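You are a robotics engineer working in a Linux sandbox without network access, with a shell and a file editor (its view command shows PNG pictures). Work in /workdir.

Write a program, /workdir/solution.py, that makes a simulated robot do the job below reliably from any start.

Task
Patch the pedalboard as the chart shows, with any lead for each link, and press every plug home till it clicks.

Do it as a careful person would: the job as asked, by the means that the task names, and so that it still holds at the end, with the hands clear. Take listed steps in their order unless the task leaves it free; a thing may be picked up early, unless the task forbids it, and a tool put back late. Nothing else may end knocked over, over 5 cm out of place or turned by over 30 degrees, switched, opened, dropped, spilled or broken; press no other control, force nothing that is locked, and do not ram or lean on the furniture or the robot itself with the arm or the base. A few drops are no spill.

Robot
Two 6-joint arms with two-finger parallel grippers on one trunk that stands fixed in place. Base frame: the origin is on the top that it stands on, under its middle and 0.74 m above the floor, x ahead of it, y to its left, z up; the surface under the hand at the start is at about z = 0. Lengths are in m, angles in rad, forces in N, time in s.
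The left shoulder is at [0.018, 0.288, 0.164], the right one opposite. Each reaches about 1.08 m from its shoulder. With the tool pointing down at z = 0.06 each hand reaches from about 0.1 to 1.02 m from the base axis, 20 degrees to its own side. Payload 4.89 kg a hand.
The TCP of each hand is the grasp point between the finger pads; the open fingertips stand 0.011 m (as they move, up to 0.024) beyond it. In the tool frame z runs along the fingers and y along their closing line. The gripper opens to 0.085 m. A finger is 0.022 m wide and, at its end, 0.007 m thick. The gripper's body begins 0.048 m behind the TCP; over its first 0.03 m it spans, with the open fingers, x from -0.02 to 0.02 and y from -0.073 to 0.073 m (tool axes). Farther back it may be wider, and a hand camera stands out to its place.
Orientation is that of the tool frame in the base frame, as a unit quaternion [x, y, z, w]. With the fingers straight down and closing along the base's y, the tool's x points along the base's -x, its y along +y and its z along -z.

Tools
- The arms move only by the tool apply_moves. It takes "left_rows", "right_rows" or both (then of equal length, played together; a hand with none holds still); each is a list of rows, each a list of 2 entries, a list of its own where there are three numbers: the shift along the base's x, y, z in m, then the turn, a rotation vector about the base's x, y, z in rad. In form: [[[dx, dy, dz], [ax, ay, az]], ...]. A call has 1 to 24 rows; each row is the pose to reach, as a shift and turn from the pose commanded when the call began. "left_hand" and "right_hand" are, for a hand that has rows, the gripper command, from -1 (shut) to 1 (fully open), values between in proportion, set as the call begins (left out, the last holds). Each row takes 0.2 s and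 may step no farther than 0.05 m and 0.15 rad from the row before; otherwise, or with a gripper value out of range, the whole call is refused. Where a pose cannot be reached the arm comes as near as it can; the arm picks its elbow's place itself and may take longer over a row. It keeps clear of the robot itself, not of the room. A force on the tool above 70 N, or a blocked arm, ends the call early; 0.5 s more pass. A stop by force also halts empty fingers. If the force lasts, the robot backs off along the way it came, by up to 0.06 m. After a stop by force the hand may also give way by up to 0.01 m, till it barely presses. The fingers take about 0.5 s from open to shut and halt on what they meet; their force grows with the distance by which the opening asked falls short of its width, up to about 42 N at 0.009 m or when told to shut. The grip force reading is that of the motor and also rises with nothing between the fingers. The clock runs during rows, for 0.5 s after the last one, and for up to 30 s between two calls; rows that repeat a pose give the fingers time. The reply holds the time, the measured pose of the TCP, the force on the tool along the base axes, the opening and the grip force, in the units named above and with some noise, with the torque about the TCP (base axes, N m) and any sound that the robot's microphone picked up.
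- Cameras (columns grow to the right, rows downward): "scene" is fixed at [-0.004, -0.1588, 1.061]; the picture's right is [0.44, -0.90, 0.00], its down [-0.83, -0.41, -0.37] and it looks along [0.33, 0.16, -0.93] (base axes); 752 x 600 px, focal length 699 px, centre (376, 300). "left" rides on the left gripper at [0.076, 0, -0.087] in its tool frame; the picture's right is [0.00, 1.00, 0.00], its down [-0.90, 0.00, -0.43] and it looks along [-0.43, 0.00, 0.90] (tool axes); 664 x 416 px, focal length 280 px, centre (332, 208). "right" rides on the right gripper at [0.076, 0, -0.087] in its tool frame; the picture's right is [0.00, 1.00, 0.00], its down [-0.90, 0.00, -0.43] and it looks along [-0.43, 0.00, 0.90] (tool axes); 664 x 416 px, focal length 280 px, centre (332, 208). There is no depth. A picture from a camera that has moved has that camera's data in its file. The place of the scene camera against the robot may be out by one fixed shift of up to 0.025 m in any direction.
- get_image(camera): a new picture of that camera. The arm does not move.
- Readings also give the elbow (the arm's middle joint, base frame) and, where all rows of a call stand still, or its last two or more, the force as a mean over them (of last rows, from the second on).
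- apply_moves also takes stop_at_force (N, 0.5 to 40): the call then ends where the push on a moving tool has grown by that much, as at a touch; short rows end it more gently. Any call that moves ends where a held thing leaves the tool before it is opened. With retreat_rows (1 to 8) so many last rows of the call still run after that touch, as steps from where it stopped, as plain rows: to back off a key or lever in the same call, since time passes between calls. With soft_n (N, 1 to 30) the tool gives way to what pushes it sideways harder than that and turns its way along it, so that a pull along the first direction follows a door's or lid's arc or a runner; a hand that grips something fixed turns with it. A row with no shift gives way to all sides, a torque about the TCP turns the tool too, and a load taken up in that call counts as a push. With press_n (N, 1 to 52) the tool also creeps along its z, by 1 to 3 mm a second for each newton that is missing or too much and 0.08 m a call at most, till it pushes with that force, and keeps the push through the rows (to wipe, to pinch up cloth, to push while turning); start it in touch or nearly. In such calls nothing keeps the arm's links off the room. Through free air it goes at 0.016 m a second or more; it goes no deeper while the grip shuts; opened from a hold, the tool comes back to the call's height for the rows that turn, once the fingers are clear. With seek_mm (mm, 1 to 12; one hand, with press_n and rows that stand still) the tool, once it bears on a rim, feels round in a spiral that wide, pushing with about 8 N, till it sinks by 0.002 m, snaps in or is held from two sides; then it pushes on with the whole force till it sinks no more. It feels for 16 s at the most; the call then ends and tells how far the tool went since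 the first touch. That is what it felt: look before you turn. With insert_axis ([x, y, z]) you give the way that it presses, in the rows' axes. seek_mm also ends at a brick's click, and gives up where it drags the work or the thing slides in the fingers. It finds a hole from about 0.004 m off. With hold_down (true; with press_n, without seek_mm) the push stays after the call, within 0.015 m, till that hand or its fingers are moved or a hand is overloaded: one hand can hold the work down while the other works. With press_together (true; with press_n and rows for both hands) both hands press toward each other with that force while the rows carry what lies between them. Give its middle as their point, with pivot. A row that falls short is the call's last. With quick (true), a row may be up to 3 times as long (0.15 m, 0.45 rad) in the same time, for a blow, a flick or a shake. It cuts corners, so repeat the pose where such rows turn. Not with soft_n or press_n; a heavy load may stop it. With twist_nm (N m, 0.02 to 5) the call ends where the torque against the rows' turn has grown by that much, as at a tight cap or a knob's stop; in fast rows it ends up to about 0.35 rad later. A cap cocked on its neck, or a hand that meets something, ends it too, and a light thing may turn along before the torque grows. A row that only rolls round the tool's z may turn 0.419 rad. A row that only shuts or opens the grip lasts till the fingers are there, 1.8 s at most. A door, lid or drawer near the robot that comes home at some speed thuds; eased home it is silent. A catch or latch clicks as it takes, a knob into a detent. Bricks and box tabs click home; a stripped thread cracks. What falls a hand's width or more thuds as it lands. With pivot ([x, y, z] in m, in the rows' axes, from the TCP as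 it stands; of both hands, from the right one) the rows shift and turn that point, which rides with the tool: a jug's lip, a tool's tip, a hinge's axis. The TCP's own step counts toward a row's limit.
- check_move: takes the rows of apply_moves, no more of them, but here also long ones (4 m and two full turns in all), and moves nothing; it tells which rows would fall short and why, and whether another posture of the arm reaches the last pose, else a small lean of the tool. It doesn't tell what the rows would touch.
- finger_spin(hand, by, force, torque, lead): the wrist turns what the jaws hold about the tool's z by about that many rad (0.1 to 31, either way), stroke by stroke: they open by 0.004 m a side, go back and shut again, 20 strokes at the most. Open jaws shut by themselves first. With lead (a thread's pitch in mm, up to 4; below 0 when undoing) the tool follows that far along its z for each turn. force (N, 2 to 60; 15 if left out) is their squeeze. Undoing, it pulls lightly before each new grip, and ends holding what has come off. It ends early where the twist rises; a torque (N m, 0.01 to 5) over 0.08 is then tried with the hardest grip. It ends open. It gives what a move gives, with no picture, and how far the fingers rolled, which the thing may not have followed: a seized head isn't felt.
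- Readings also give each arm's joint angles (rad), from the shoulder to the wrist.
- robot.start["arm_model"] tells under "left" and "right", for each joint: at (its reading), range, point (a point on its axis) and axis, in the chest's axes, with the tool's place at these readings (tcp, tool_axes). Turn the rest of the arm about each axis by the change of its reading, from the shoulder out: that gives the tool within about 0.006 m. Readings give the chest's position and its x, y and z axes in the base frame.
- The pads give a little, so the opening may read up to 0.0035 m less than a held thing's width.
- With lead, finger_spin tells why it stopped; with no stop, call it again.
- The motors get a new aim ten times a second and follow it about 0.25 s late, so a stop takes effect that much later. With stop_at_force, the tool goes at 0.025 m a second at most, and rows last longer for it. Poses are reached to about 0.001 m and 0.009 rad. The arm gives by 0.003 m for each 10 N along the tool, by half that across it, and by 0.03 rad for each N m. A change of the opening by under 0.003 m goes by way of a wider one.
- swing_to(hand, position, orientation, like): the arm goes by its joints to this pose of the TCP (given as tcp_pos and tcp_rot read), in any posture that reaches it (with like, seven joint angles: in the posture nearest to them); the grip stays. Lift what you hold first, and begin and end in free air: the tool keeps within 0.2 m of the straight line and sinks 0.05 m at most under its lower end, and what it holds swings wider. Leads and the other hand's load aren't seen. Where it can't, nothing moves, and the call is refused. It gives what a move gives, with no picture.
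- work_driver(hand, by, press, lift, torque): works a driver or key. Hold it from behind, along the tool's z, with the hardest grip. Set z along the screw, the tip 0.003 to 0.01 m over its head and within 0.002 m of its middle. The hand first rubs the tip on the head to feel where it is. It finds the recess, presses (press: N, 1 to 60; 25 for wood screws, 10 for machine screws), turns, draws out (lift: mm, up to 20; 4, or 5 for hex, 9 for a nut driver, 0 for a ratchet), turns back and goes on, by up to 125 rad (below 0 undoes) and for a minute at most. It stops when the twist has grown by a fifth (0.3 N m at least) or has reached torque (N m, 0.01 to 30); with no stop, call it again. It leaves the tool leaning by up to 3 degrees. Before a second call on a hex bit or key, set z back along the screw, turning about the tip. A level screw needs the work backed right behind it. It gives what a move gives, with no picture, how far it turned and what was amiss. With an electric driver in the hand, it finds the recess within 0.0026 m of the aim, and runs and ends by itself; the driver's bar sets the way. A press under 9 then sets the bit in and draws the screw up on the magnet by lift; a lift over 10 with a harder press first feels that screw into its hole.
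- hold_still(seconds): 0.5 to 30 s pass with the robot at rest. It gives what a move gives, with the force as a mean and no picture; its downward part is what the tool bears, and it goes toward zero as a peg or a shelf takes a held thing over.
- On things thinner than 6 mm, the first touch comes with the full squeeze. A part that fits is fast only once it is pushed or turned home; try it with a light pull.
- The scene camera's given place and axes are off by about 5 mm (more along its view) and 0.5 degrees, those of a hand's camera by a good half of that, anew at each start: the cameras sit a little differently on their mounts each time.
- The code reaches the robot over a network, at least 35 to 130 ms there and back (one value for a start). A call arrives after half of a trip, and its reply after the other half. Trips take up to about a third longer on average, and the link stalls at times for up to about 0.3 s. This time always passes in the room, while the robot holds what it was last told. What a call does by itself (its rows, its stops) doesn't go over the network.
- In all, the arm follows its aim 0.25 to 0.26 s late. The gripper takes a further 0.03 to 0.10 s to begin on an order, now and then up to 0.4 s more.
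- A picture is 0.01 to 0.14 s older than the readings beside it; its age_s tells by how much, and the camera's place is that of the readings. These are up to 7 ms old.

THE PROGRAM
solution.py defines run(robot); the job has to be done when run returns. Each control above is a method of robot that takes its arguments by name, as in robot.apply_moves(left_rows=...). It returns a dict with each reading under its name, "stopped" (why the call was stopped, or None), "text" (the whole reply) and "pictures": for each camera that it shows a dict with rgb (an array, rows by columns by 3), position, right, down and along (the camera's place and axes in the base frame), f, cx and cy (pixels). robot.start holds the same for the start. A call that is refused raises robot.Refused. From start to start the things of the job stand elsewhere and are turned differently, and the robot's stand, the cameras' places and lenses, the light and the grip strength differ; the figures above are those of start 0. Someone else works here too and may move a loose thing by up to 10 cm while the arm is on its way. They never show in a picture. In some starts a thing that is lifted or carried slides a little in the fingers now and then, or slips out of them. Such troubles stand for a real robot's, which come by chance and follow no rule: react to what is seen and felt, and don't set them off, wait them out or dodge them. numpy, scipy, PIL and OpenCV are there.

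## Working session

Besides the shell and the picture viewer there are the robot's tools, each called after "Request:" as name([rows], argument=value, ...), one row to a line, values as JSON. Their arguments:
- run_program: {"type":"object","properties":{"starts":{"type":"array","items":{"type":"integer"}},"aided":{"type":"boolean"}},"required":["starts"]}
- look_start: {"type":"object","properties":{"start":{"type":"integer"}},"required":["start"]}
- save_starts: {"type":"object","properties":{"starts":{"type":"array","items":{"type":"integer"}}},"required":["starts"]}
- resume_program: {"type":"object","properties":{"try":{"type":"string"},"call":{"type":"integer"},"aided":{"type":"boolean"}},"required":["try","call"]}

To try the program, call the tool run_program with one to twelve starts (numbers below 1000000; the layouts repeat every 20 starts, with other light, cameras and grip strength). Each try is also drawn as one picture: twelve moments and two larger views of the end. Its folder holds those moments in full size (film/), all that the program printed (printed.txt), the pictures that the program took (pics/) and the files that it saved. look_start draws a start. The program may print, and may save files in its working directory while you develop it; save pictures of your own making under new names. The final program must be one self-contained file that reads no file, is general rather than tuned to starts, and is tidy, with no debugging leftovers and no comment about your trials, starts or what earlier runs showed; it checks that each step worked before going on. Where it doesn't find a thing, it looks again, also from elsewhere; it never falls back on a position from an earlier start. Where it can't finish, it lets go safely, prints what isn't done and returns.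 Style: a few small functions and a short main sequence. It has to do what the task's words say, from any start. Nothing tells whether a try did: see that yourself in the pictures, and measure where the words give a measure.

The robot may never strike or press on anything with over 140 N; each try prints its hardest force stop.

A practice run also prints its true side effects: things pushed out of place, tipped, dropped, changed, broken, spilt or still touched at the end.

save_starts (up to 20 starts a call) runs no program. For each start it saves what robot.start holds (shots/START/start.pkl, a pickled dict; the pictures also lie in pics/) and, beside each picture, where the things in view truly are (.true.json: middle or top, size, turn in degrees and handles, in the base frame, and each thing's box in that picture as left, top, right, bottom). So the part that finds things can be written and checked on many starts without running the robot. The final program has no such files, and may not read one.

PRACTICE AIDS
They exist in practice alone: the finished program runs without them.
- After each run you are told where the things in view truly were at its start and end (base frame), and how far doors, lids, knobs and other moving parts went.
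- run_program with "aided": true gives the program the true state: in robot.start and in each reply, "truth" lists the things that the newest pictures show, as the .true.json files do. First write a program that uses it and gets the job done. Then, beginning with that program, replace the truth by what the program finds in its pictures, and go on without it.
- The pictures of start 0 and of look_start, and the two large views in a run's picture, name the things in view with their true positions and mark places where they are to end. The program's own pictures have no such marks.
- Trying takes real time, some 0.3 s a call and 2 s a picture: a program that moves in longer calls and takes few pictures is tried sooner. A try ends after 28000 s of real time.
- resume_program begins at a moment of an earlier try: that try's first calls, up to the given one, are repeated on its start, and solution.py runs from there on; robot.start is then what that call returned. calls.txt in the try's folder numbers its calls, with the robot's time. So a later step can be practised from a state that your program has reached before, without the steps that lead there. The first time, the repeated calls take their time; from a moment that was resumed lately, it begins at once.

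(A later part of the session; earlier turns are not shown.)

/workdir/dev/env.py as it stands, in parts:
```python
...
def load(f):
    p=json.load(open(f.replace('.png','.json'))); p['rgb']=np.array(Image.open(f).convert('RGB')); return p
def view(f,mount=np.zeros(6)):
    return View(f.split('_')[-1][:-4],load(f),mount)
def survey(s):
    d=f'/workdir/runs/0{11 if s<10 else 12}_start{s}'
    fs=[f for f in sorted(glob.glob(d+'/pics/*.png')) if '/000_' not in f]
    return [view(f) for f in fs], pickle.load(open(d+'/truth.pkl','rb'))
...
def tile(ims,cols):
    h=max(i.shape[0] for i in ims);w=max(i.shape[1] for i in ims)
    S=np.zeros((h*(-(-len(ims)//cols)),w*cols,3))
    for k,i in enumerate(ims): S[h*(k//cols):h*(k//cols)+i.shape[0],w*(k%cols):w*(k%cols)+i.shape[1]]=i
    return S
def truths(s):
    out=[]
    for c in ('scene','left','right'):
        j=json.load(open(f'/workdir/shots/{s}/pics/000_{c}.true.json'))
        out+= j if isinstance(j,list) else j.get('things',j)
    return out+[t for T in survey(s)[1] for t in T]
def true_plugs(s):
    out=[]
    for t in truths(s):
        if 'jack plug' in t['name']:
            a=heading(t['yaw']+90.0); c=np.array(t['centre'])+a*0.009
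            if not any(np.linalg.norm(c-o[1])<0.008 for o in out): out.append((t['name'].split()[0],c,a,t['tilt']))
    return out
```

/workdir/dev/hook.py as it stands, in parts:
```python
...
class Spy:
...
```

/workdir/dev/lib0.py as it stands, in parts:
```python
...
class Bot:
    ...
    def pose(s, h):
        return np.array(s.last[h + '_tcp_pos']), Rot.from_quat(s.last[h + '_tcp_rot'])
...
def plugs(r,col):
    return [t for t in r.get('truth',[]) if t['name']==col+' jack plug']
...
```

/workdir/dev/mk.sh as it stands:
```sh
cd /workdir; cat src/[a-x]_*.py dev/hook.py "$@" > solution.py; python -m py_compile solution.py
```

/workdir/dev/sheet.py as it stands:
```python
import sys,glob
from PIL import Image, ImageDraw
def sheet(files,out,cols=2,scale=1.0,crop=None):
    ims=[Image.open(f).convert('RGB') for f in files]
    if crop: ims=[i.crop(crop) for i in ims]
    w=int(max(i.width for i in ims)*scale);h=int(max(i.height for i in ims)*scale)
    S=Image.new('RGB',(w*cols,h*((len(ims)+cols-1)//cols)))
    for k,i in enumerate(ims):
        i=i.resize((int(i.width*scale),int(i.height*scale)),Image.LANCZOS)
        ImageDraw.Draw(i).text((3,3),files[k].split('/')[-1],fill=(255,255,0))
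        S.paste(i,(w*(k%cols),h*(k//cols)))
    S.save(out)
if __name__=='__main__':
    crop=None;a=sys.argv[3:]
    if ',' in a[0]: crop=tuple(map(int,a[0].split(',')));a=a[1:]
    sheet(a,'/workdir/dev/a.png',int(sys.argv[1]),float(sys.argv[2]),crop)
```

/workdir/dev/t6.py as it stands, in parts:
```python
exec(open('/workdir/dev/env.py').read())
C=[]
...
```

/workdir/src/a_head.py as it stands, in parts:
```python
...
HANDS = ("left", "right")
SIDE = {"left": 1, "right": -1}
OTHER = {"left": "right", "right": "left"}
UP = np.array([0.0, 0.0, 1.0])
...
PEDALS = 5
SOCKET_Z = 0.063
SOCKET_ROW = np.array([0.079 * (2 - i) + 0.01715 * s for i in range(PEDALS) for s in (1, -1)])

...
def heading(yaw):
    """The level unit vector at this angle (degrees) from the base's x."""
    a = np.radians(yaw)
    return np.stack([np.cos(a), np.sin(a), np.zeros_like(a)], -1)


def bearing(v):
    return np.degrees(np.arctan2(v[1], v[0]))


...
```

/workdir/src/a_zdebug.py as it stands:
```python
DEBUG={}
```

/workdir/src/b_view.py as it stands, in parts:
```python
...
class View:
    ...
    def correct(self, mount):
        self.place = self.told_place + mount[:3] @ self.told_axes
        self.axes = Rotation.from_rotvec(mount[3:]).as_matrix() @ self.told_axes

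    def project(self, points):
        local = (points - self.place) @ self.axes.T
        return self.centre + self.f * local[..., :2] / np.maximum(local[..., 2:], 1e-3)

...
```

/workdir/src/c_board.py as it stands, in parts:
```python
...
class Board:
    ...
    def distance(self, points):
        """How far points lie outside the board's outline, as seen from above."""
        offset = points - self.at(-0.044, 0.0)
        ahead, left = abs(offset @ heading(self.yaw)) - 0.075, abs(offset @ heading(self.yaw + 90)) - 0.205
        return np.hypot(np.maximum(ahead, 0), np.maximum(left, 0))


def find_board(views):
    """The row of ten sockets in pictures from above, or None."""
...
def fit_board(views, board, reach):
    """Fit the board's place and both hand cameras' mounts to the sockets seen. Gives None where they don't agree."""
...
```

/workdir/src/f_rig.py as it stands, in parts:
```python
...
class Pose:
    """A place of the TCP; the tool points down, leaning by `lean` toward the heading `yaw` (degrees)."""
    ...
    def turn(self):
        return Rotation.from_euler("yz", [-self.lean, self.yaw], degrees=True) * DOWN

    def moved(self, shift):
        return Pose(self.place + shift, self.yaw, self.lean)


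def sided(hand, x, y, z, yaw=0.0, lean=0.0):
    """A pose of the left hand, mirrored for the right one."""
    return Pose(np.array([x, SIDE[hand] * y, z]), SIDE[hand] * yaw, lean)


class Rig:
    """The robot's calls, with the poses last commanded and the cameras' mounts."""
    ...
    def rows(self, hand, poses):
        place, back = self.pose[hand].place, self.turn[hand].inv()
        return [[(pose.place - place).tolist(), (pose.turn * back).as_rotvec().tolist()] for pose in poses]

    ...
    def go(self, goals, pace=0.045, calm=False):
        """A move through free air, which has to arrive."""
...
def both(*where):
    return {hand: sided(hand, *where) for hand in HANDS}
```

```bash
cd /workdir; cat > dev/t8.py <<'E'
exec(open('/workdir/dev/env.py').read())
def runviews(d): return [view(f) for f in sorted(glob.glob(d+'/pics/*.png')) if '/000_' not in f]
for s in (2,8,9,11,14,16):
    vs=runviews(f'runs/013_start{s}')
    b=find_board(vs[2:6]); b1,m=fit_board(vs,b,0.009); b2,m=fit_board(vs,b1,0.004); fit,seen=DEBUG['fit']
    print(s,b2.middle*1000,'%.2f'%b2.yaw,(m['left']*1000).round(1),(m['right']*1000).round(1),'n',len(fit.fun),'rms %.2f'%np.sqrt(np.mean((fit.fun[:-13]*.3)**2)))
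    # free model per camera
    for cams in (['left'],['right'],HANDS):
        sn=[x for x in seen if x[0].camera in cams]
        def res(p):
            B=Board(p[:3],p[3]); row=np.array([p[4]*(2-i)+p[5]*s_ for i in range(5) for s_ in (1,-1)]); S=B.at(0.0,row); out=[]
            for v,w,at in sn:
                q=p[6:].reshape(2,10)[HANDS.index(v.camera)]
                v.correct(q[:6]); n=(v.project(S[w])-v.centre)/v.f; n=n*(1+q[6]+q[7]*(n**2).sum(1,keepdims=True))
                out.append((n*v.f+v.centre+q[8:10]-at).ravel()/0.2)
            return np.concatenate(out+[p[6:]/np.tile([.004]*3+[.008]*3+[.02,.05,1,1],2)])
        f=least_squares(res,np.r_[b2.middle,b2.yaw,0.079,0.01715,np.zeros(20)],loss='soft_l1',x_scale='jac')
        print('    ',cams,(f.x[:3]*1000).round(2),'%.2f'%f.x[3],(f.x[4:6]*1000).round(2),'rms %.2f'%np.sqrt(np.mean((f.fun[:-20]*.2)**2)),*[ (f.x[6:].reshape(2,10)[HANDS.index(c)]*([1000]*8+[1,1])).round(1) for c in cams])
E
export OMP_NUM_THREADS=1 OPENBLAS_NUM_THREADS=1; python dev/t8.py
```

```text
2 [444.6298  99.7802  62.8075] 6.98 [ 3.   2.  -8.1 -2.6  5.   2. ] [ 0.4 -1.6  1.6 -3.   1.  -1.8] n 243 rms 0.79
     ['left'] [445.31  98.79  62.33] 7.00 [78.22 17.05] rms 0.16 [ 0.3  1.  -5.4 -3.1  1.8  1.7 -3.8 -0.3  0.  -1.2]
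     ['right'] [444.51  99.83  63.79] 7.01 [78.15 17.03] rms 0.17 [ 1.4 -1.8  3.  -0.4 -0.1 -1.1 -0.1 -1.2  0.1  0.4]
     ('left', 'right') [444.86  99.4   63.59] 6.93 [77.94 16.99] rms 0.25 [ 0.2  1.5 -5.7 -1.8  3.9  0.4 -4.1  1.1 -0.9 -0.6] [ 1.3 -1.9  3.7  2.6  1.7 -2.1 -0.4 -2.4 -0.5  1.2]
8 [449.3866  71.9017  63.3404] -6.93 [ 1.6 -0.3 -3.5  1.8  0.  -0.2] [-3.6  0.6 -3.3 -2.1  1.   1.1] n 241 rms 0.89
     ['left'] [449.44  72.12  62.76] -6.92 [78.04 17.01] rms 0.11 [ 0.2 -1.8 -1.3  2.7 -1.6 -0.3 -0.2 -0.3 -0.2 -0.8]
     ['right'] [450.19  73.17  64.27] -6.98 [78.1  17.02] rms 0.14 [-1.3  0.6 -1.4 -1.2  2.6  0.8 -0.8 -2.4 -0.8 -0.4]
     ('left', 'right') [449.76  72.63  63.66] -6.87 [77.82 16.96] rms 0.22 [ 0.2 -1.4 -0.7  2.9 -2.6  0.1 -2.4 -0.7 -0.1 -0.8] [-1.3 -0.2 -0.2  1.8 -0.2  2.5 -1.6  0.1  0.1  0.1]
9 [259.1114 -16.7878  62.2644] -5.76 [ 2.1 -4.9  5.   8.3  2.8  1.7] [-0.2 -3.2  1.9  7.9  6.3 -1.5] n 245 rms 0.89
     ['left'] [259.29 -17.69  63.35] -5.68 [78.44 17.1 ] rms 0.30 [ 1.1 -3.3  4.6  7.3  8.2  4.   4.8  1.9 -1.1  1.4]
     ['right'] [258.79 -15.88  63.23] -5.76 [78.1  17.02] rms 0.18 [ 2.3 -3.1  3.7  4.4  7.8 -1.  -2.  -1.6  0.1 -0.6]
     ('left', 'right') [259.04 -16.52  63.65] -5.83 [77.9  16.99] rms 0.34 [ 0.9 -3.5  6.6  4.2  3.6  1.5  1.4 -1.  -0.1  0.2] [ 2.5 -2.6  4.9  5.3  9.6 -1.8 -6.6 -1.8  0.3 -0.1]
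11 [258.702   -1.1325  62.2139] 13.47 [ 3.1  0.7 -1.8  8.5  0.2  1.6] [-1.1 -2.4 -0.5  4.8 -6.7 -2. ] n 243 rms 0.69
     ['left'] [258.92  -0.55  63.03] 13.55 [78.18 17.02] rms 0.14 [ 2.3  1.8 -0.4  5.3  3.5  2.3  1.2  2.4 -1.2  0.2]
     ['right'] [257.9   -1.17  64.09] 13.52 [77.94 17.  ] rms 0.09 [ 0.7 -0.8 -0.4 -1.3 -5.5 -1.3  1.9  0.1 -0.3  0.1]
     ('left', 'right') [258.36  -0.68  63.55] 13.42 [78.11 17.02] rms 0.22 [ 2.4  2.1 -1.3  4.   3.9  1.2  3.7  1.9 -1.   0.2] [ 0.7 -1.1  0.2  0.2 -5.6 -2.4 -0.1  0.6 -0.3  0.2]
14 [312.7004 102.6757  62.8998] -1.48 [-0.2  1.3  5.7  2.7  3.9  2.1] [ 3.9 -0.9 -4.6  1.8  4.2  2.9] n 243 rms 0.58
     ['left'] [312.52 102.94  63.26] -1.54 [78.12 17.02] rms 0.11 [-1.5  1.5  6.9  2.   2.5  0.9 -0.7  0.4 -0.2  0.3]
     ['right'] [312.97 102.18  64.53] -1.53 [78.11 17.03] rms 0.11 [ 4.7  0.9 -3.3  1.8  2.9  1.6 -0.9  0.6  0.4  1.5]
     ('left', 'right') [312.76 102.63  63.79] -1.46 [78.22 17.03] rms 0.17 [-1.5  2.1  6.6  6.2  3.9  2.1 -1.6  0.8 -0.4  1.8] [ 4.8  0.2 -3.6  0.6  2.5  2.6  1.2  0.5  0.4  0.7]
16 [351.2385 -13.3056  62.9504] -15.03 [ 1.4  0.2 -5.9 -7.5  0.3 -0.8] [-1.6 -0.3 -5.1  1.7 -4.9  0.8] n 227 rms 0.56
     ['left'] [351.23 -12.76  62.6 ] -15.06 [78.12 17.02] rms 0.11 [ 0.4 -0.9 -3.4 -5.8 -1.4 -1.8 -3.4 -0.3  0.1 -0.2]
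     ['right'] [351.59 -13.91  64.3 ] -15.14 [77.99 17.  ] rms 0.08 [-0.7  0.6 -3.5 -0.1 -3.3  0.3 -0.5 -0.2 -0.5  0. ]
     ('left', 'right') [351.37 -13.16  63.35] -15.03 [78.25 17.05] rms 0.21 [ 0.5 -0.1 -4.4 -5.6 -1.3 -1.  -2.1 -1.2  0.4  0.3] [-0.8 -0.1 -4.3 -1.6 -7.   1.3  2.5  2.7  0.3 -0.8]
```

```bash
cd /workdir; sed -i 's/0.079 \* (2 - i) + 0.01715 \* s/0.078 * (2 - i) + 0.017 * s/' src/a_head.py; cat > dev/t8.py <<'E'
exec(open('/workdir/dev/env.py').read())
def runviews(d): return [view(f) for f in sorted(glob.glob(d+'/pics/*.png')) if '/000_' not in f]
for s in (2,8,9,11,14,16):
    vs=runviews(f'runs/013_start{s}')
    b=find_board(vs[2:6]); b1,m=fit_board(vs,b,0.009); b2,m=fit_board(vs,b1,0.004); fit,seen=DEBUG['fit']
    print(s,b2.middle*1000,'%.2f'%b2.yaw,(m['left']*1000).round(1),(m['right']*1000).round(1),'n',len(fit.fun),'rms %.2f'%np.sqrt(np.mean((fit.fun[:-13]*.3)**2)))
    A=np.array([heading(b2.yaw),heading(b2.yaw+90),UP])
    def res(p):
        S=b2.sockets+p[:30].reshape(10,3)@A; out=[]
        for v,w,at in seen:
            q=p[30:].reshape(2,6)[HANDS.index(v.camera)]
            v.correct(q); out.append((v.project(S[w])-at).ravel()/0.15)
        return np.concatenate(out+[p[30:]/np.tile([.004]*3+[.008]*3,2)])
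    f=least_squares(res,np.zeros(42),loss='soft_l1',x_scale='jac')
    print('   rms %.2f'%np.sqrt(np.mean((f.fun[:-12]*.15)**2)),(f.x[30:]*1000).round(1)); print((f.x[:30].reshape(10,3).T*1000+[[0],[0],[b2.middle[2]*1000]]).round(1))
E
export OMP_NUM_THREADS=1 OPENBLAS_NUM_THREADS=1; python dev/t8.py
```

```text
2 [444.8292  99.3828  63.4048] 6.96 [ 0.7  1.5 -6.9 -0.2  2.5  0.9] [ 1.1 -2.2  3.7 -0.6 -0.4 -1.3] n 243 rms 0.27
   rms 0.26 [ 0.6  1.5 -7.  -0.   2.2  0.8  1.2 -2.2  3.9 -0.4 -0.5 -1. ]
[[ 0.2 -0.1 -0.1  0.  -0.  -0.1 -0.1 -0.  -0.   0. ]
 [ 0.  -0.1 -0.1 -0.2 -0.2 -0.   0.   0.1  0.1  0.2]
 [62.9 63.5 63.6 63.5 63.5 63.5 63.5 63.6 63.6 63.6]]
8 [449.7686  72.6593  63.609 ] -6.88 [ 0.7 -1.  -1.7  4.7 -1.6  0.1] [-1.6 -0.1 -0.9  1.  -0.3  2.2] n 241 rms 0.26
   rms 0.22 [ 0.4 -1.5 -1.2  5.8 -1.8  0.1 -1.4 -0.2 -0.7  1.6 -0.3  2.5]
[[ 0.  -0.1 -0.1 -0.  -0.  -0.  -0.   0.   0.   0. ]
 [-0.6 -0.4 -0.2 -0.2  0.   0.2  0.2  0.3  0.3  0.3]
 [63.6 63.8 63.9 63.8 63.7 63.6 63.5 63.5 63.5 63.6]]
9 [259.0476 -16.5006  63.5611] -5.82 [ 1.1 -3.6  6.6  3.9  3.3  1.5] [ 1.6 -2.2  3.3  3.8  7.  -1.9] n 245 rms 0.37
   rms 0.36 [ 0.9 -3.7  6.7  4.   3.3  1.6  1.8 -1.9  3.8  2.5  7.4 -1.7]
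[[ 0.   0.   0.   0.  -0.  -0.  -0.  -0.1  0.  -0.1]
 [-0.2 -0.2 -0.3 -0.2 -0.2 -0.   0.   0.1  0.2  0.3]
 [63.2 63.2 63.5 63.5 63.6 63.6 63.7 64.  63.9 64.1]]
11 [258.3116  -0.6729  63.5915] 13.43 [ 2.   1.9 -0.7  3.8 -0.4  1. ] [ 1.1 -1.1  0.5 -0.6 -5.7 -2.4] n 243 rms 0.25
   rms 0.22 [ 2.1  1.8 -0.9  4.4 -0.4  1.2  0.9 -1.2  0.6 -0.4 -5.9 -2.1]
[[ 0.1 -0.1  0.   0.   0.   0.   0.   0.   0.1 -0. ]
 [ 0.4  0.2  0.  -0.1 -0.1 -0.1 -0.2 -0.2 -0.2 -0.2]
 [62.8 63.2 63.3 63.5 63.6 63.4 63.4 63.7 63.7 63.9]]
14 [312.7689 102.6743  63.7325] -1.47 [-1.8  1.9  6.8  0.6  2.   1.4] [ 5.1 -0.2 -2.9 -0.7  4.   2.6] n 243 rms 0.25
   rms 0.17 [-1.4  1.7  6.7  1.   2.5  1.6  4.9 -0.2 -3.5 -0.5  4.5  3.1]
[[ 0.  -0.  -0.  -0.   0.  -0.1 -0.1  0.   0.  -0. ]
 [ 0.4  0.4  0.3  0.3  0.1  0.1 -0.1 -0.2 -0.4 -0.6]
 [63.5 63.6 63.5 63.6 63.5 63.5 63.5 63.5 63.5 63.7]]
16 [351.3267 -13.287   63.5122] -15.05 [ 0.2  0.  -4.3 -6.7  0.8 -1.6] [-0.2 -0.3 -3.3  1.3 -4.6  1. ] n 227 rms 0.30
   rms 0.22 [ 0.6 -0.1 -4.8 -6.3  0.6 -1.3 -0.6 -0.1 -3.9  1.1 -4.8  1.1]
[[-0.  -0.  -0.   0.   0.   0.   0.1  0.1  0.1  0. ]
 [ 0.6  0.6  0.5  0.4  0.2  0.1 -0.1 -0.2 -0.4 -0.5]
 [63.3 63.6 63.6 63.5 63.4 63.4 63.2 63.4 63.3 63.5]]
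```

```bash
cd /workdir; sed -i 's/SOCKET_Z = 0.063$/SOCKET_Z = 0.0635/' src/a_head.py; cat > dev/t9.py <<'E'
exec(open('/workdir/dev/env.py').read())
L=[]
for s in range(20):
    tb=[t for t in truths(s) if 'pedalboard' in t['name']][0]
    yaw=tb['yaw']+90; b=Board(np.array(tb['centre'])+heading(yaw)*0.044,yaw)
    for col,c,a,_ in true_plugs(s):
        if a[0]<0: c=c-a*0.018; a=-a
        L.append((s,col,c,float(bearing(a)),float(b.distance(c))))
pickle.dump(L,open('dev/plugs.pkl','wb'))
d=np.array([l[4] for l in L]); print(np.sort(d)[:24].round(3))
best={}
for l in L: best[l[:2]]=max(best.get(l[:2],0),l[4])
print(np.sort(list(best.values()))[:12].round(3))
E
python dev/t9.py
cat > dev/e3.py <<'E'
def run(robot):
    robot=Spy(robot); rig=Rig(robot)
    L=pickle.load(open('/workdir/dev/plugs.pkl','rb')); out={}
    rig.go({h:Pose(np.r_[rig.pose[h].place[:2],0.42]) for h in HANDS})
    def ok(hand,c,yaw,lean):
        p=Pose(c,yaw,lean); p=p.moved(-0.02*p.turn.apply(UP))
        poses=[p.moved(UP*0.38),p.moved(UP*0.14),p,p.moved(UP*0.42)]
        r=robot.r.check_move(**{hand+'_rows':rig.rows(hand,poses)})
        return {k:v for k,v in r.items() if 'short' in k} and r['text']
    rig.go(both(0.35,0.33,0.45))
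    for i,(s,col,c,yaw,d) in enumerate(L):
        own='left' if c[1]>0 else 'right'
        if c[0]>0.33: continue
        for lean in (-10,-20,-30,-40):
            out[i,own,lean]=ok(own,c,yaw,lean)
            if not out[i,own,lean]: break
    for hand in HANDS:
        rig.go({OTHER[hand]:sided(OTHER[hand],0.2,0.8,0.45,60)}); rig.go({hand:sided(hand,0.35,0.1,0.45)})
        for i,(s,col,c,yaw,d) in enumerate(L):
            if (i,OTHER[hand],-20) in out:
                for lean in (-10,0,-20):
                    out[i,hand,lean]=ok(hand,c,yaw,lean)
                    if not out[i,hand,lean]: break
        rig.go(both(0.35,0.33,0.45))
    pickle.dump(out,open('reach.pkl','wb'))
E
sh dev/mk.sh dev/e3.py
```

```text
[0.026 0.03  0.03  0.03  0.035 0.038 0.041 0.043 0.043 0.044 0.046 0.047 0.048 0.05  0.052 0.053 0.053 0.054 0.055 0.055 0.055 0.057 0.057 0.057]
[0.069 0.07  0.072 0.072 0.072 0.073 0.073 0.076 0.077 0.081 0.082 0.082]
```

Request:
run_program(starts=[0], aided=true)

```text
start 0: the program ran to its end; ended at 82 s after 713 calls; force stops 0; side effects: none; picture: runs/014_start0/film.png
truly, at the start (base frame, m): red patch lead middle [0.165, 0.269, 0.003]; red jack plug middle [0.045, 0.282, 0.007], turned -86.0 degrees; red jack plug middle [0.048, 0.238, 0.007], turned -86.0 degrees; yellow patch lead middle [0.323, 0.365, 0.003]; yellow jack plug middle [0.203, 0.346, 0.007], turned -71.0 degrees; yellow jack plug middle [0.217, 0.305, 0.007], turned -71.0 degrees; purple patch lead middle [0.213, -0.181, 0.003]; purple jack plug middle [0.093, -0.167, 0.007], turned -86.0 degrees; purple jack plug middle [0.095, -0.211, 0.007], turned -86.0 degrees; grey patch lead middle [0.268, -0.302, 0.003]; grey jack plug middle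 [0.151, -0.272, 0.007], turned -94.0 degrees; grey jack plug middle [0.148, -0.316, 0.007], turned -94.0 degrees; pink patch lead middle [0.346, -0.429, 0.003]; pink jack plug middle [0.225, -0.418, 0.007], turned -85.0 degrees; pink jack plug middle [0.229, -0.462, 0.007], turned -85.0 degrees; patch chart middle [0.515, -0.052, 0.133], turned -90.0 degrees
truly, at the end (base frame, m): red patch lead middle [0.165, 0.269, 0.003]; red jack plug middle [0.045, 0.282, 0.007], turned -86.0 degrees; red jack plug middle [0.048, 0.238, 0.007], turned -86.0 degrees; yellow patch lead middle [0.323, 0.365, 0.003]; yellow jack plug middle [0.203, 0.346, 0.007], turned -71.0 degrees; yellow jack plug middle [0.217, 0.305, 0.007], turned -71.0 degrees; purple patch lead middle [0.213, -0.181, 0.003]; purple jack plug middle [0.093, -0.167, 0.007], turned -86.0 degrees; purple jack plug middle [0.095, -0.211, 0.007], turned -86.0 degrees; grey patch lead middle [0.268, -0.302, 0.003]; grey jack plug middle [0.151, -0.272, 0.007], turned -94.0 degrees; grey jack plug middle [0.148, -0.316, 0.007], turned -94.0 degrees; pink patch lead middle [0.346, -0.429, 0.003]; pink jack plug middle [0.225, -0.418, 0.007], turned -85.0 degrees; pink jack plug middle [0.229, -0.462, 0.007], turned -85.0 degrees; valve shield middle [0.32, 0.476, 0.029], turned -90.0 degrees
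```

```bash
cd /workdir; cat > dev/t10.py <<'E'
import pickle,re,collections,numpy as np
L=pickle.load(open('dev/plugs.pkl','rb')); out=pickle.load(open('runs/014_start0/reach.pkl','rb'))
why=collections.Counter(re.sub(r'[-\d.]+','#',v)[:230] for v in out.values() if v)
for k,n in why.most_common(8): print(n,k)
cnt=collections.Counter()
for i,(s,col,c,yaw,d) in enumerate(L):
    own='left' if c[1]>0 else 'right'; oth='left' if own=='right' else 'right'
    if (i,own,-10) not in out: continue
    o=[l for l in (-10,-20,-30,-40) if (i,own,l) in out and not out[i,own,l]]
    t=[l for l in (-10,0,-20) if (i,oth,l) in out and not out[i,oth,l]]
    cnt[tuple(o),tuple(t)]+=1
    if not o or o[0]<=-40: print(s,col,c.round(2)[:2],round(yaw),round(d,3),o,t)
print(cnt)
E
python dev/t10.py
```

```text
121 right hand would fall short: row #, #, #, # (row #: the arm would meet the other arm; short by # m and # rad; no clear posture reaches the last pose from here)
116 left hand would fall short: row #, #, #, # (row #: the arm would meet the other arm; short by # m and # rad; no clear posture reaches the last pose from here)
98 right hand would fall short: row #, #, # (row #: the arm would meet the robot's body; short by # m and # rad; another posture of the arm reaches the last pose)
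48 left hand would fall short: row #, #, # (row #: the arm would meet the robot's body; short by # m and # rad; another posture of the arm reaches the last pose)
33 left hand would fall short: row #, # (row #: the arm would meet the robot's body; short by # m and # rad; another posture of the arm reaches the last pose)
31 right hand would fall short: row #, # (row #: the arm would meet the robot's body; short by # m and # rad; another posture of the arm reaches the last pose)
12 right hand would fall short: row # (row #: the arm would meet the robot's body; short by # m and # rad; another posture of the arm reaches the last pose)
10 left hand would fall short: row # (row #: the arm would meet the robot's body; short by # m and # rad; another posture of the arm reaches the last pose)
0 red [0.05 0.28] 4 0.101 [] []
0 red [0.06 0.24] 4 0.094 [] []
0 grey [ 0.16 -0.27] -4 0.116 [-40] []
0 grey [ 0.16 -0.32] -4 0.16 [] []
1 red [0.16 0.33] -24 0.065 [-40] []
3 yellow [0.12 0.2 ] 34 0.118 [] []
3 purple [ 0.11 -0.21] -31 0.093 [] []
3 pink [ 0.21 -0.27] -36 0.118 [] []
3 pink [ 0.18 -0.31] -36 0.157 [] []
5 grey [ 0.19 -0.31] -29 0.167 [] []
5 grey [ 0.17 -0.35] -29 0.21 [] []
8 pink [ 0.19 -0.36] -12 0.271 [] []
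9 purple [ 0.12 -0.26] -1 0.048 [] []
9 purple [ 0.12 -0.3 ] -1 0.092 [] []
9 grey [ 0.2  -0.35] -20 0.137 [] []
9 yellow [0.16 0.28] 10 0.084 [] []
11 yellow [0.15 0.27] 0 0.086 [-40] []
11 purple [ 0.13 -0.27] -16 0.075 [] []
11 purple [ 0.12 -0.31] -16 0.112 [] []
13 yellow [0.16 0.32] -8 0.103 [] []
13 yellow [0.15 0.28] -8 0.069 [-40] []
13 grey [ 0.18 -0.28] -32 0.1 [] []
14 yellow [0.12 0.29] -33 0.076 [] []
14 yellow [0.1  0.26] -33 0.098 [-40] []
14 pink [ 0.1  -0.25] -32 0.172 [] []
14 pink [ 0.08 -0.29] -32 0.215 [] []
16 grey [ 0.21 -0.34] -27 0.146 [-40] []
16 grey [ 0.19 -0.38] -27 0.189 [] []
16 red [0.13 0.26] 26 0.169 [] []
16 red [0.11 0.3 ] 26 0.201 [] []
17 yellow [0.2  0.32] 15 0.098 [-40] []
17 pink [ 0.2  -0.33] -32 0.247 [] []
17 pink [ 0.18 -0.37] -32 0.291 [] []
18 grey [ 0.16 -0.26] -13 0.091 [] []
18 grey [ 0.15 -0.3 ] -13 0.133 [] []
Counter({((-10,), ()): 76, ((), ()): 28, ((-20,), ()): 24, ((-30,), ()): 22, ((-40,), ()): 7, ((-10, -20), ()): 2, ((-20,), (-10,)): 1})
```

```bash
cd /workdir; cat > dev/e3.py <<'E'
def run(robot):
    robot=Spy(robot); rig=Rig(robot)
    L=pickle.load(open('/workdir/dev/plugs.pkl','rb')); old=pickle.load(open('/workdir/runs/014_start0/reach.pkl','rb')); out={}
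    rig.go({h:Pose(np.r_[rig.pose[h].place[:2],0.42]) for h in HANDS})
    def ok(hand,c,yaw,lean):
        p=Pose(c,yaw,lean); p=p.moved(-0.02*p.turn.apply(UP))
        poses=[Pose(np.r_[rig.pose[hand].place[:2],0.3],yaw/2,lean/2),p.moved(UP*0.12),p,p.moved(UP*0.12),p.moved(UP*0.25),p.moved(UP*0.42)]
        r=robot.r.check_move(**{hand+'_rows':rig.rows(hand,poses)})
        return {k:v for k,v in r.items() if 'short' in k} and r['text']
    rig.go(both(0.4,0.33,0.45))
    hard=[i for i,l in enumerate(L) if (i,'left' if l[2][1]>0 else 'right',-30) in old]
    for i in hard:
        s,col,c,yaw,d=L[i]; own='left' if c[1]>0 else 'right'
        for lean in (-20,-30,-40,-50): out[i,'own',lean]=ok(own,c,yaw,lean)
        for lean in (20,30,40): out[i,'flip',lean]=ok(own,c,yaw-SIDE[own]*180,lean)
    for hand in HANDS:
        o=OTHER[hand]
        for a in (45,90,135):
            rig.go({o:sided(o,0.06+0.4*np.cos(np.radians(a-20)),0.42+0.4*np.sin(np.radians(a-20)),0.5,a-20)})
        rig.go({o:sided(o,0.06+0.4*np.cos(np.radians(140)),0.42+0.4*np.sin(np.radians(140)),0.5,140)})
        rig.go({hand:sided(hand,0.35,0.0,0.45)})
        robot.get_image(camera='scene')
        for i in hard:
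            s,col,c,yaw,d=L[i]
            if SIDE[o]*c[1]>0:
                for lean in (0,-15,-30): out[i,'other',lean]=ok(hand,c,yaw,lean)
        rig.go({hand:sided(hand,0.4,0.33,0.45)})
        for a in (115,70,25):
            rig.go({o:sided(o,0.06+0.4*np.cos(np.radians(a)),0.42+0.4*np.sin(np.radians(a)),0.5,a)})
        rig.go(both(0.4,0.33,0.45))
    pickle.dump(out,open('reach.pkl','wb'))
E
sh dev/mk.sh dev/e3.py
```

```text
(no output)
```

Request:
run_program(starts=[0])

```text
start 0: the program ran to its end; ended at 97 s after 594 calls; force stops 0; side effects: none; picture: runs/015_start0/film.png
truly, at the start (base frame, m): red patch lead middle [0.165, 0.269, 0.003]; red jack plug middle [0.045, 0.282, 0.007], turned -86.0 degrees; red jack plug middle [0.048, 0.238, 0.007], turned -86.0 degrees; yellow patch lead middle [0.323, 0.365, 0.003]; yellow jack plug middle [0.203, 0.346, 0.007], turned -71.0 degrees; yellow jack plug middle [0.217, 0.305, 0.007], turned -71.0 degrees; purple patch lead middle [0.213, -0.181, 0.003]; purple jack plug middle [0.093, -0.167, 0.007], turned -86.0 degrees; purple jack plug middle [0.095, -0.211, 0.007], turned -86.0 degrees; grey patch lead middle [0.268, -0.302, 0.003]; grey jack plug middle [0.151, -0.272, 0.007], turned -94.0 degrees; grey jack plug middle [0.148, -0.316, 0.007], turned -94.0 degrees; pink patch lead middle [0.346, -0.429, 0.003]; pink jack plug middle [0.225, -0.418, 0.007], turned -85.0 degrees; pink jack plug middle [0.229, -0.462, 0.007], turned -85.0 degrees; patch chart middle [0.515, -0.052, 0.133], turned -90.0 degrees
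truly, at the end (base frame, m): red patch lead middle [0.165, 0.269, 0.003]; red jack plug middle [0.045, 0.282, 0.007], turned -86.0 degrees; red jack plug middle [0.048, 0.238, 0.007], turned -86.0 degrees; yellow patch lead middle [0.323, 0.365, 0.003]; yellow jack plug middle [0.203, 0.346, 0.007], turned -71.0 degrees; yellow jack plug middle [0.217, 0.305, 0.007], turned -71.0 degrees; purple patch lead middle [0.213, -0.181, 0.003]; purple jack plug middle [0.093, -0.167, 0.007], turned -86.0 degrees; purple jack plug middle [0.095, -0.211, 0.007], turned -86.0 degrees; grey patch lead middle [0.268, -0.302, 0.003]; grey jack plug middle [0.151, -0.272, 0.007], turned -94.0 degrees; grey jack plug middle [0.148, -0.316, 0.007], turned -94.0 degrees; pink patch lead middle [0.346, -0.429, 0.003]; pink jack plug middle [0.225, -0.418, 0.007], turned -85.0 degrees; pink jack plug middle [0.229, -0.462, 0.007], turned -85.0 degrees; valve shield middle [0.32, 0.476, 0.029], turned -90.0 degrees
```

```bash
cd /workdir; cat > dev/t10.py <<'E'
import pickle,re,collections,numpy as np,glob
L=pickle.load(open('dev/plugs.pkl','rb')); out=pickle.load(open(sorted(glob.glob('runs/*/reach.pkl'))[-1],'rb'))
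def f(t):
    if not t: return 'ok   '
    rows=re.search(r'short: row ([\d, ]+)',t).group(1).replace(', ','').strip()
    return '%-5s'%rows[:5]
print('own -20 -30 -40 -50 | flip 20 30 40 | other 0 -15 -30')
for i in sorted({k[0] for k in out}):
    s,col,c,yaw,d=L[i]
    if out[i,'own',-30]: print('%2d %-6s %.2f %5.2f %3d %.2f'%(s,col,c[0],c[1],yaw,d),'|'.join(' '.join(f(out[i,k,l]) for l in ls) for k,ls in (('own',(-20,-30,-40,-50)),('flip',(20,30,40)),('other',(0,-15,-30)))))
E
python dev/t10.py
```

```text
own -20 -30 -40 -50 | flip 20 30 40 | other 0 -15 -30
 0 red    0.05  0.28   4 0.10 23456 23456 23456 23456|23456 23456 23456|234   234   234  
 0 red    0.06  0.24   4 0.09 23456 23456 23456 23456|23456 2345  2345 |ok    ok    ok   
 0 grey   0.16 -0.27  -4 0.12 34    34    ok    ok   |34    ok    23456|ok    ok    ok   
 0 grey   0.16 -0.32  -4 0.16 23456 23456 23456 2456 |23456 23456 23456|356   6     6    
 1 red    0.16  0.33 -24 0.07 23456 456   ok    ok   |23456 2456  ok   |3456  36    ok   
 3 yellow 0.12  0.20  34 0.12 23456 23456 23456 23456|2345  2345  2345 |ok    ok    ok   
 3 purple 0.11 -0.21 -31 0.09 23456 23456 23456 23456|2345  2345  23456|ok    ok    ok   
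 3 pink   0.21 -0.27 -36 0.12 3456  23456 23456 23456|2456  2345  2345 |ok    6     6    
 3 pink   0.18 -0.31 -36 0.16 23456 23456 23456 23456|2345  2345  2345 |36    6     56   
 5 grey   0.19 -0.31 -29 0.17 23456 23456 23456 23456|2345  2345  2345 |6     6     6    
 5 grey   0.17 -0.35 -29 0.21 23456 23456 23456 23456|23456 23456 23456|23456 23456 3456 
 8 pink   0.19 -0.36 -12 0.27 23456 23456 56    ok   |23456 23456 23456|56    6     56   
 9 purple 0.12 -0.26  -1 0.05 23456 23456 23456 23456|2345  2345  2345 |ok    ok    ok   
 9 purple 0.12 -0.30  -1 0.09 23456 23456 23456 23456|23456 23456 23456|2346  346   346  
 9 grey   0.20 -0.35 -20 0.14 23456 3456  ok    ok   |23456 23456 23456|356   6     56   
 9 yellow 0.16  0.28  10 0.08 3456  3456  ok    ok   |3456  3     23456|ok    ok    6    
11 yellow 0.15  0.27   0 0.09 34    34    ok    ok   |23456 23456 23456|ok    ok    ok   
11 purple 0.13 -0.27 -16 0.07 23456 23456 23456 23456|2345  2345  2345 |3     3     36   
11 purple 0.12 -0.31 -16 0.11 23456 23456 23456 23456|23456 23456 23456|23456 23456 23456
13 yellow 0.16  0.32  -8 0.10 23456 23456 456   5    |23456 23456 2456 |3456  6     6    
13 yellow 0.15  0.28  -8 0.07 34    3     ok    ok   |3456  23456 23456|ok    ok    ok   
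13 grey   0.18 -0.28 -32 0.10 23456 23456 23456 23456|2345  2345  2345 |ok    6     6    
14 yellow 0.12  0.29 -33 0.08 23456 23456 456   ok   |2345  23456 56   |34    ok    ok   
14 yellow 0.10  0.26 -33 0.10 34    34    ok    ok   |ok    ok    3456 |ok    ok    ok   
14 pink   0.10 -0.25 -32 0.17 23456 23456 23456 23456|23456 23456 23456|ok    ok    36   
14 pink   0.08 -0.29 -32 0.22 23456 23456 23456 23456|23456 23456 23456|234   23456 23456
16 grey   0.21 -0.34 -26 0.15 34    34    ok    ok   |23456 23456 23456|56    6     56   
16 grey   0.19 -0.38 -26 0.19 23456 23456 23456 23456|23456 23456 23456|23456 3456  3456 
16 red    0.13  0.26  26 0.17 23456 23456 23456 23456|23456 2345  2345 |3     3     36   
16 red    0.11  0.30  26 0.20 23456 23456 23456 23456|23456 23456 23456|2345  23456 23456
17 yellow 0.20  0.32  14 0.10 34    3     ok    ok   |23456 23456 23456|6     6     6    
17 pink   0.20 -0.33 -32 0.25 23456 23456 23456 2456 |23456 23456 23456|56    6     56   
17 pink   0.18 -0.37 -32 0.29 23456 23456 23456 23456|23456 23456 23456|23456 23456 23456
18 grey   0.16 -0.26 -13 0.09 34    3456  56    56   |3     56    456  |ok    ok    6    
18 grey   0.15 -0.30 -13 0.13 23456 23456 23456 2456 |23456 23456 23456|36    6     6    
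```

```bash
cd /workdir; python - <<'E'
import pickle,re
L=pickle.load(open('dev/plugs.pkl','rb')); out=pickle.load(open('runs/015_start0/reach.pkl','rb'))
for i in sorted({k[0] for k in out}):
    s,col,c,yaw,d=L[i]
    if (s,col) in ((3,'pink'),(5,'grey'),(16,'red'),(11,'purple')):
        print(s,col,c.round(2),round(yaw))
        for k in (('own',-20),('own',-50),('other',-15)):
            t=out[(i,)+k]; print('    ',k,t and t[t.index('row'):][:170])
E
python - <<'E'
import pickle
s=pickle.load(open('/workdir/shots/0/start.pkl','rb'))
for j in s['arm_model']['right']['joints'] if 'joints' in s['arm_model']['right'] else [s['arm_model']['right']]: print(j)
E
```

```text
3 pink [ 0.21 -0.27  0.01] -36
     ('own', -20) row 3, 4, 5, 6 (row 3: the arm would meet the robot's body; short by 0.061 m and 0.0 rad; another posture of the arm reaches the last pose)
     ('own', -50) row 2, 3, 4, 5, 6 (row 2: the arm would meet the robot's body; short by 0.016 m and 0.035 rad; another posture of the arm reaches the last pose)
     ('other', -15) row 6 (row 6: joint 3 at its end (1 is at the shoulder); short by 0.044 m and 0.0 rad; no clear posture reaches the last pose from here; it does with the tool turned by [
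3 pink [ 0.18 -0.31  0.01] -36
     ('own', -20) row 2, 3, 4, 5, 6 (row 2: the arm would meet the robot's body; short by 0.039 m and 0.052 rad; another posture of the arm reaches the last pose)
     ('own', -50) row 2, 3, 4, 5, 6 (row 2: the arm would meet the robot's body; short by 0.04 m and 0.087 rad; another posture of the arm reaches the last pose)
     ('other', -15) row 6 (row 6: the arm would meet the other arm; short by 0.159 m and 0.0 rad; no clear posture reaches the last pose from here; it does with the tool turned by [-0.401, 0
5 grey [ 0.19 -0.31  0.01] -29
     ('own', -20) row 2, 3, 4, 5, 6 (row 2: the arm would meet the robot's body; short by 0.017 m and 0.017 rad; another posture of the arm reaches the last pose)
     ('own', -50) row 2, 3, 4, 5, 6 (row 2: the arm would meet the robot's body; short by 0.016 m and 0.035 rad; another posture of the arm reaches the last pose)
     ('other', -15) row 6 (row 6: joint 3 at its end (1 is at the shoulder); short by 0.075 m and 0.0 rad; no clear posture reaches the last pose from here; it does with the tool turned by [
5 grey [ 0.17 -0.35  0.01] -29
     ('own', -20) row 2, 3, 4, 5, 6 (row 2: the arm would meet the robot's body; short by 0.042 m and 0.052 rad; another posture of the arm reaches the last pose)
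     ('own', -50) row 2, 3, 4, 5, 6 (row 2: the arm would meet the robot's body; short by 0.032 m and 0.052 rad; another posture of the arm reaches the last pose)
     ('other', -15) row 2, 3, 4, 5, 6 (row 2: the arm would meet the other arm; short by 0.013 m and 0.017 rad; no clear posture reaches the last pose from here)
11 purple [ 0.13 -0.27  0.01] -16
     ('own', -20) row 2, 3, 4, 5, 6 (row 2: the arm would meet the robot's body; short by 0.052 m and 0.035 rad; another posture of the arm reaches the last pose)
     ('own', -50) row 2, 3, 4, 5, 6 (row 2: the arm would meet the robot's body; short by 0.053 m and 0.087 rad; another posture of the arm reaches the last pose)
     ('other', -15) row 3 (row 3: the arm would meet the robot's body; short by 0.016 m and 0.0 rad; another posture of the arm reaches the last pose)
11 purple [ 0.12 -0.31  0.01] -16
     ('own', -20) row 2, 3, 4, 5, 6 (row 2: the arm would meet the robot's body; short by 0.075 m and 0.052 rad; another posture of the arm reaches the last pose)
     ('own', -50) row 2, 3, 4, 5, 6 (row 2: the arm would meet the robot's body; short by 0.065 m and 0.105 rad; another posture of the arm reaches the last pose)
     ('other', -15) row 2, 3, 4, 5, 6 (row 2: the arm would meet the other arm; short by 0.02 m and 0.017 rad; no clear posture reaches the last pose from here; it does with the tool turned 
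16 red [0.13 0.26 0.01] 26
     ('own', -20) row 2, 3, 4, 5, 6 (row 2: the arm would meet the robot's body; short by 0.067 m and 0.052 rad; another posture of the arm reaches the last pose)
     ('own', -50) row 2, 3, 4, 5, 6 (row 2: the arm would meet the robot's body; short by 0.073 m and 0.122 rad; another posture of the arm reaches the last pose)
     ('other', -15) row 3 (row 3: the arm would meet the robot's body; short by 0.016 m and 0.0 rad; another posture of the arm reaches the last pose)
16 red [0.11 0.3  0.01] 26
     ('own', -20) row 2, 3, 4, 5, 6 (row 2: the arm would meet the robot's body; short by 0.089 m and 0.07 rad; another posture of the arm reaches the last pose)
     ('own', -50) row 2, 3, 4, 5, 6 (row 2: the arm would meet the robot's body; short by 0.085 m and 0.14 rad; another posture of the arm reaches the last pose)
     ('other', -15) row 2, 3, 4, 5, 6 (row 2: the arm would meet the other arm; short by 0.018 m and 0.017 rad; no clear posture reaches the last pose from here; it does with the tool turned
{'at': [-0.04904, -0.20874, 0.0, 1.77779, 1.56957, 1.56975, -0.04904], 'range': [[-2.96706, 2.96706], [-1.65806, 1.95477], [0.0, 0.0], [0.03491, 2.86234], [-1.15192, 4.76475], [-2.96706, 2.96706], [-3.05433, 3.05433]], 'point': [[0.06, -0.42, 0.0], [0.0668, -0.2822, 0.0], [0.0668, -0.2822, 0.0], [-0.0277, -0.4087, 0.4158], [0.3639, -0.4279, 0.4165], [0.3701, -0.301, 0.4165], [0.47, -0.3058, 0.3166]], 'axis': [[0.0, 0.0, 1.0], [0.049, 0.9988, 0.0], [0.0, 0.0, 0.0], [0.049, 0.9988, 0.0], [-0.049, -0.9988, 0.0], [-0.9988, 0.049, -0.0005], [0.0006, 0.0011, -1.0]], 'slides': [False, False, False, False, False, False, False], 'tcp': [0.4701, -0.3057, 0.1745], 'tool_axes': [[-1.0, -0.0001, -0.0006], [-0.0001, 1.0, 0.0011], [0.0006, 0.0011, -1.0]]}
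```

```bash
cd /workdir; python dev/sheet.py 2 0.7 $(ls runs/015_start0/pics/*scene.png | tail -2)
```

```text
(no output)
```

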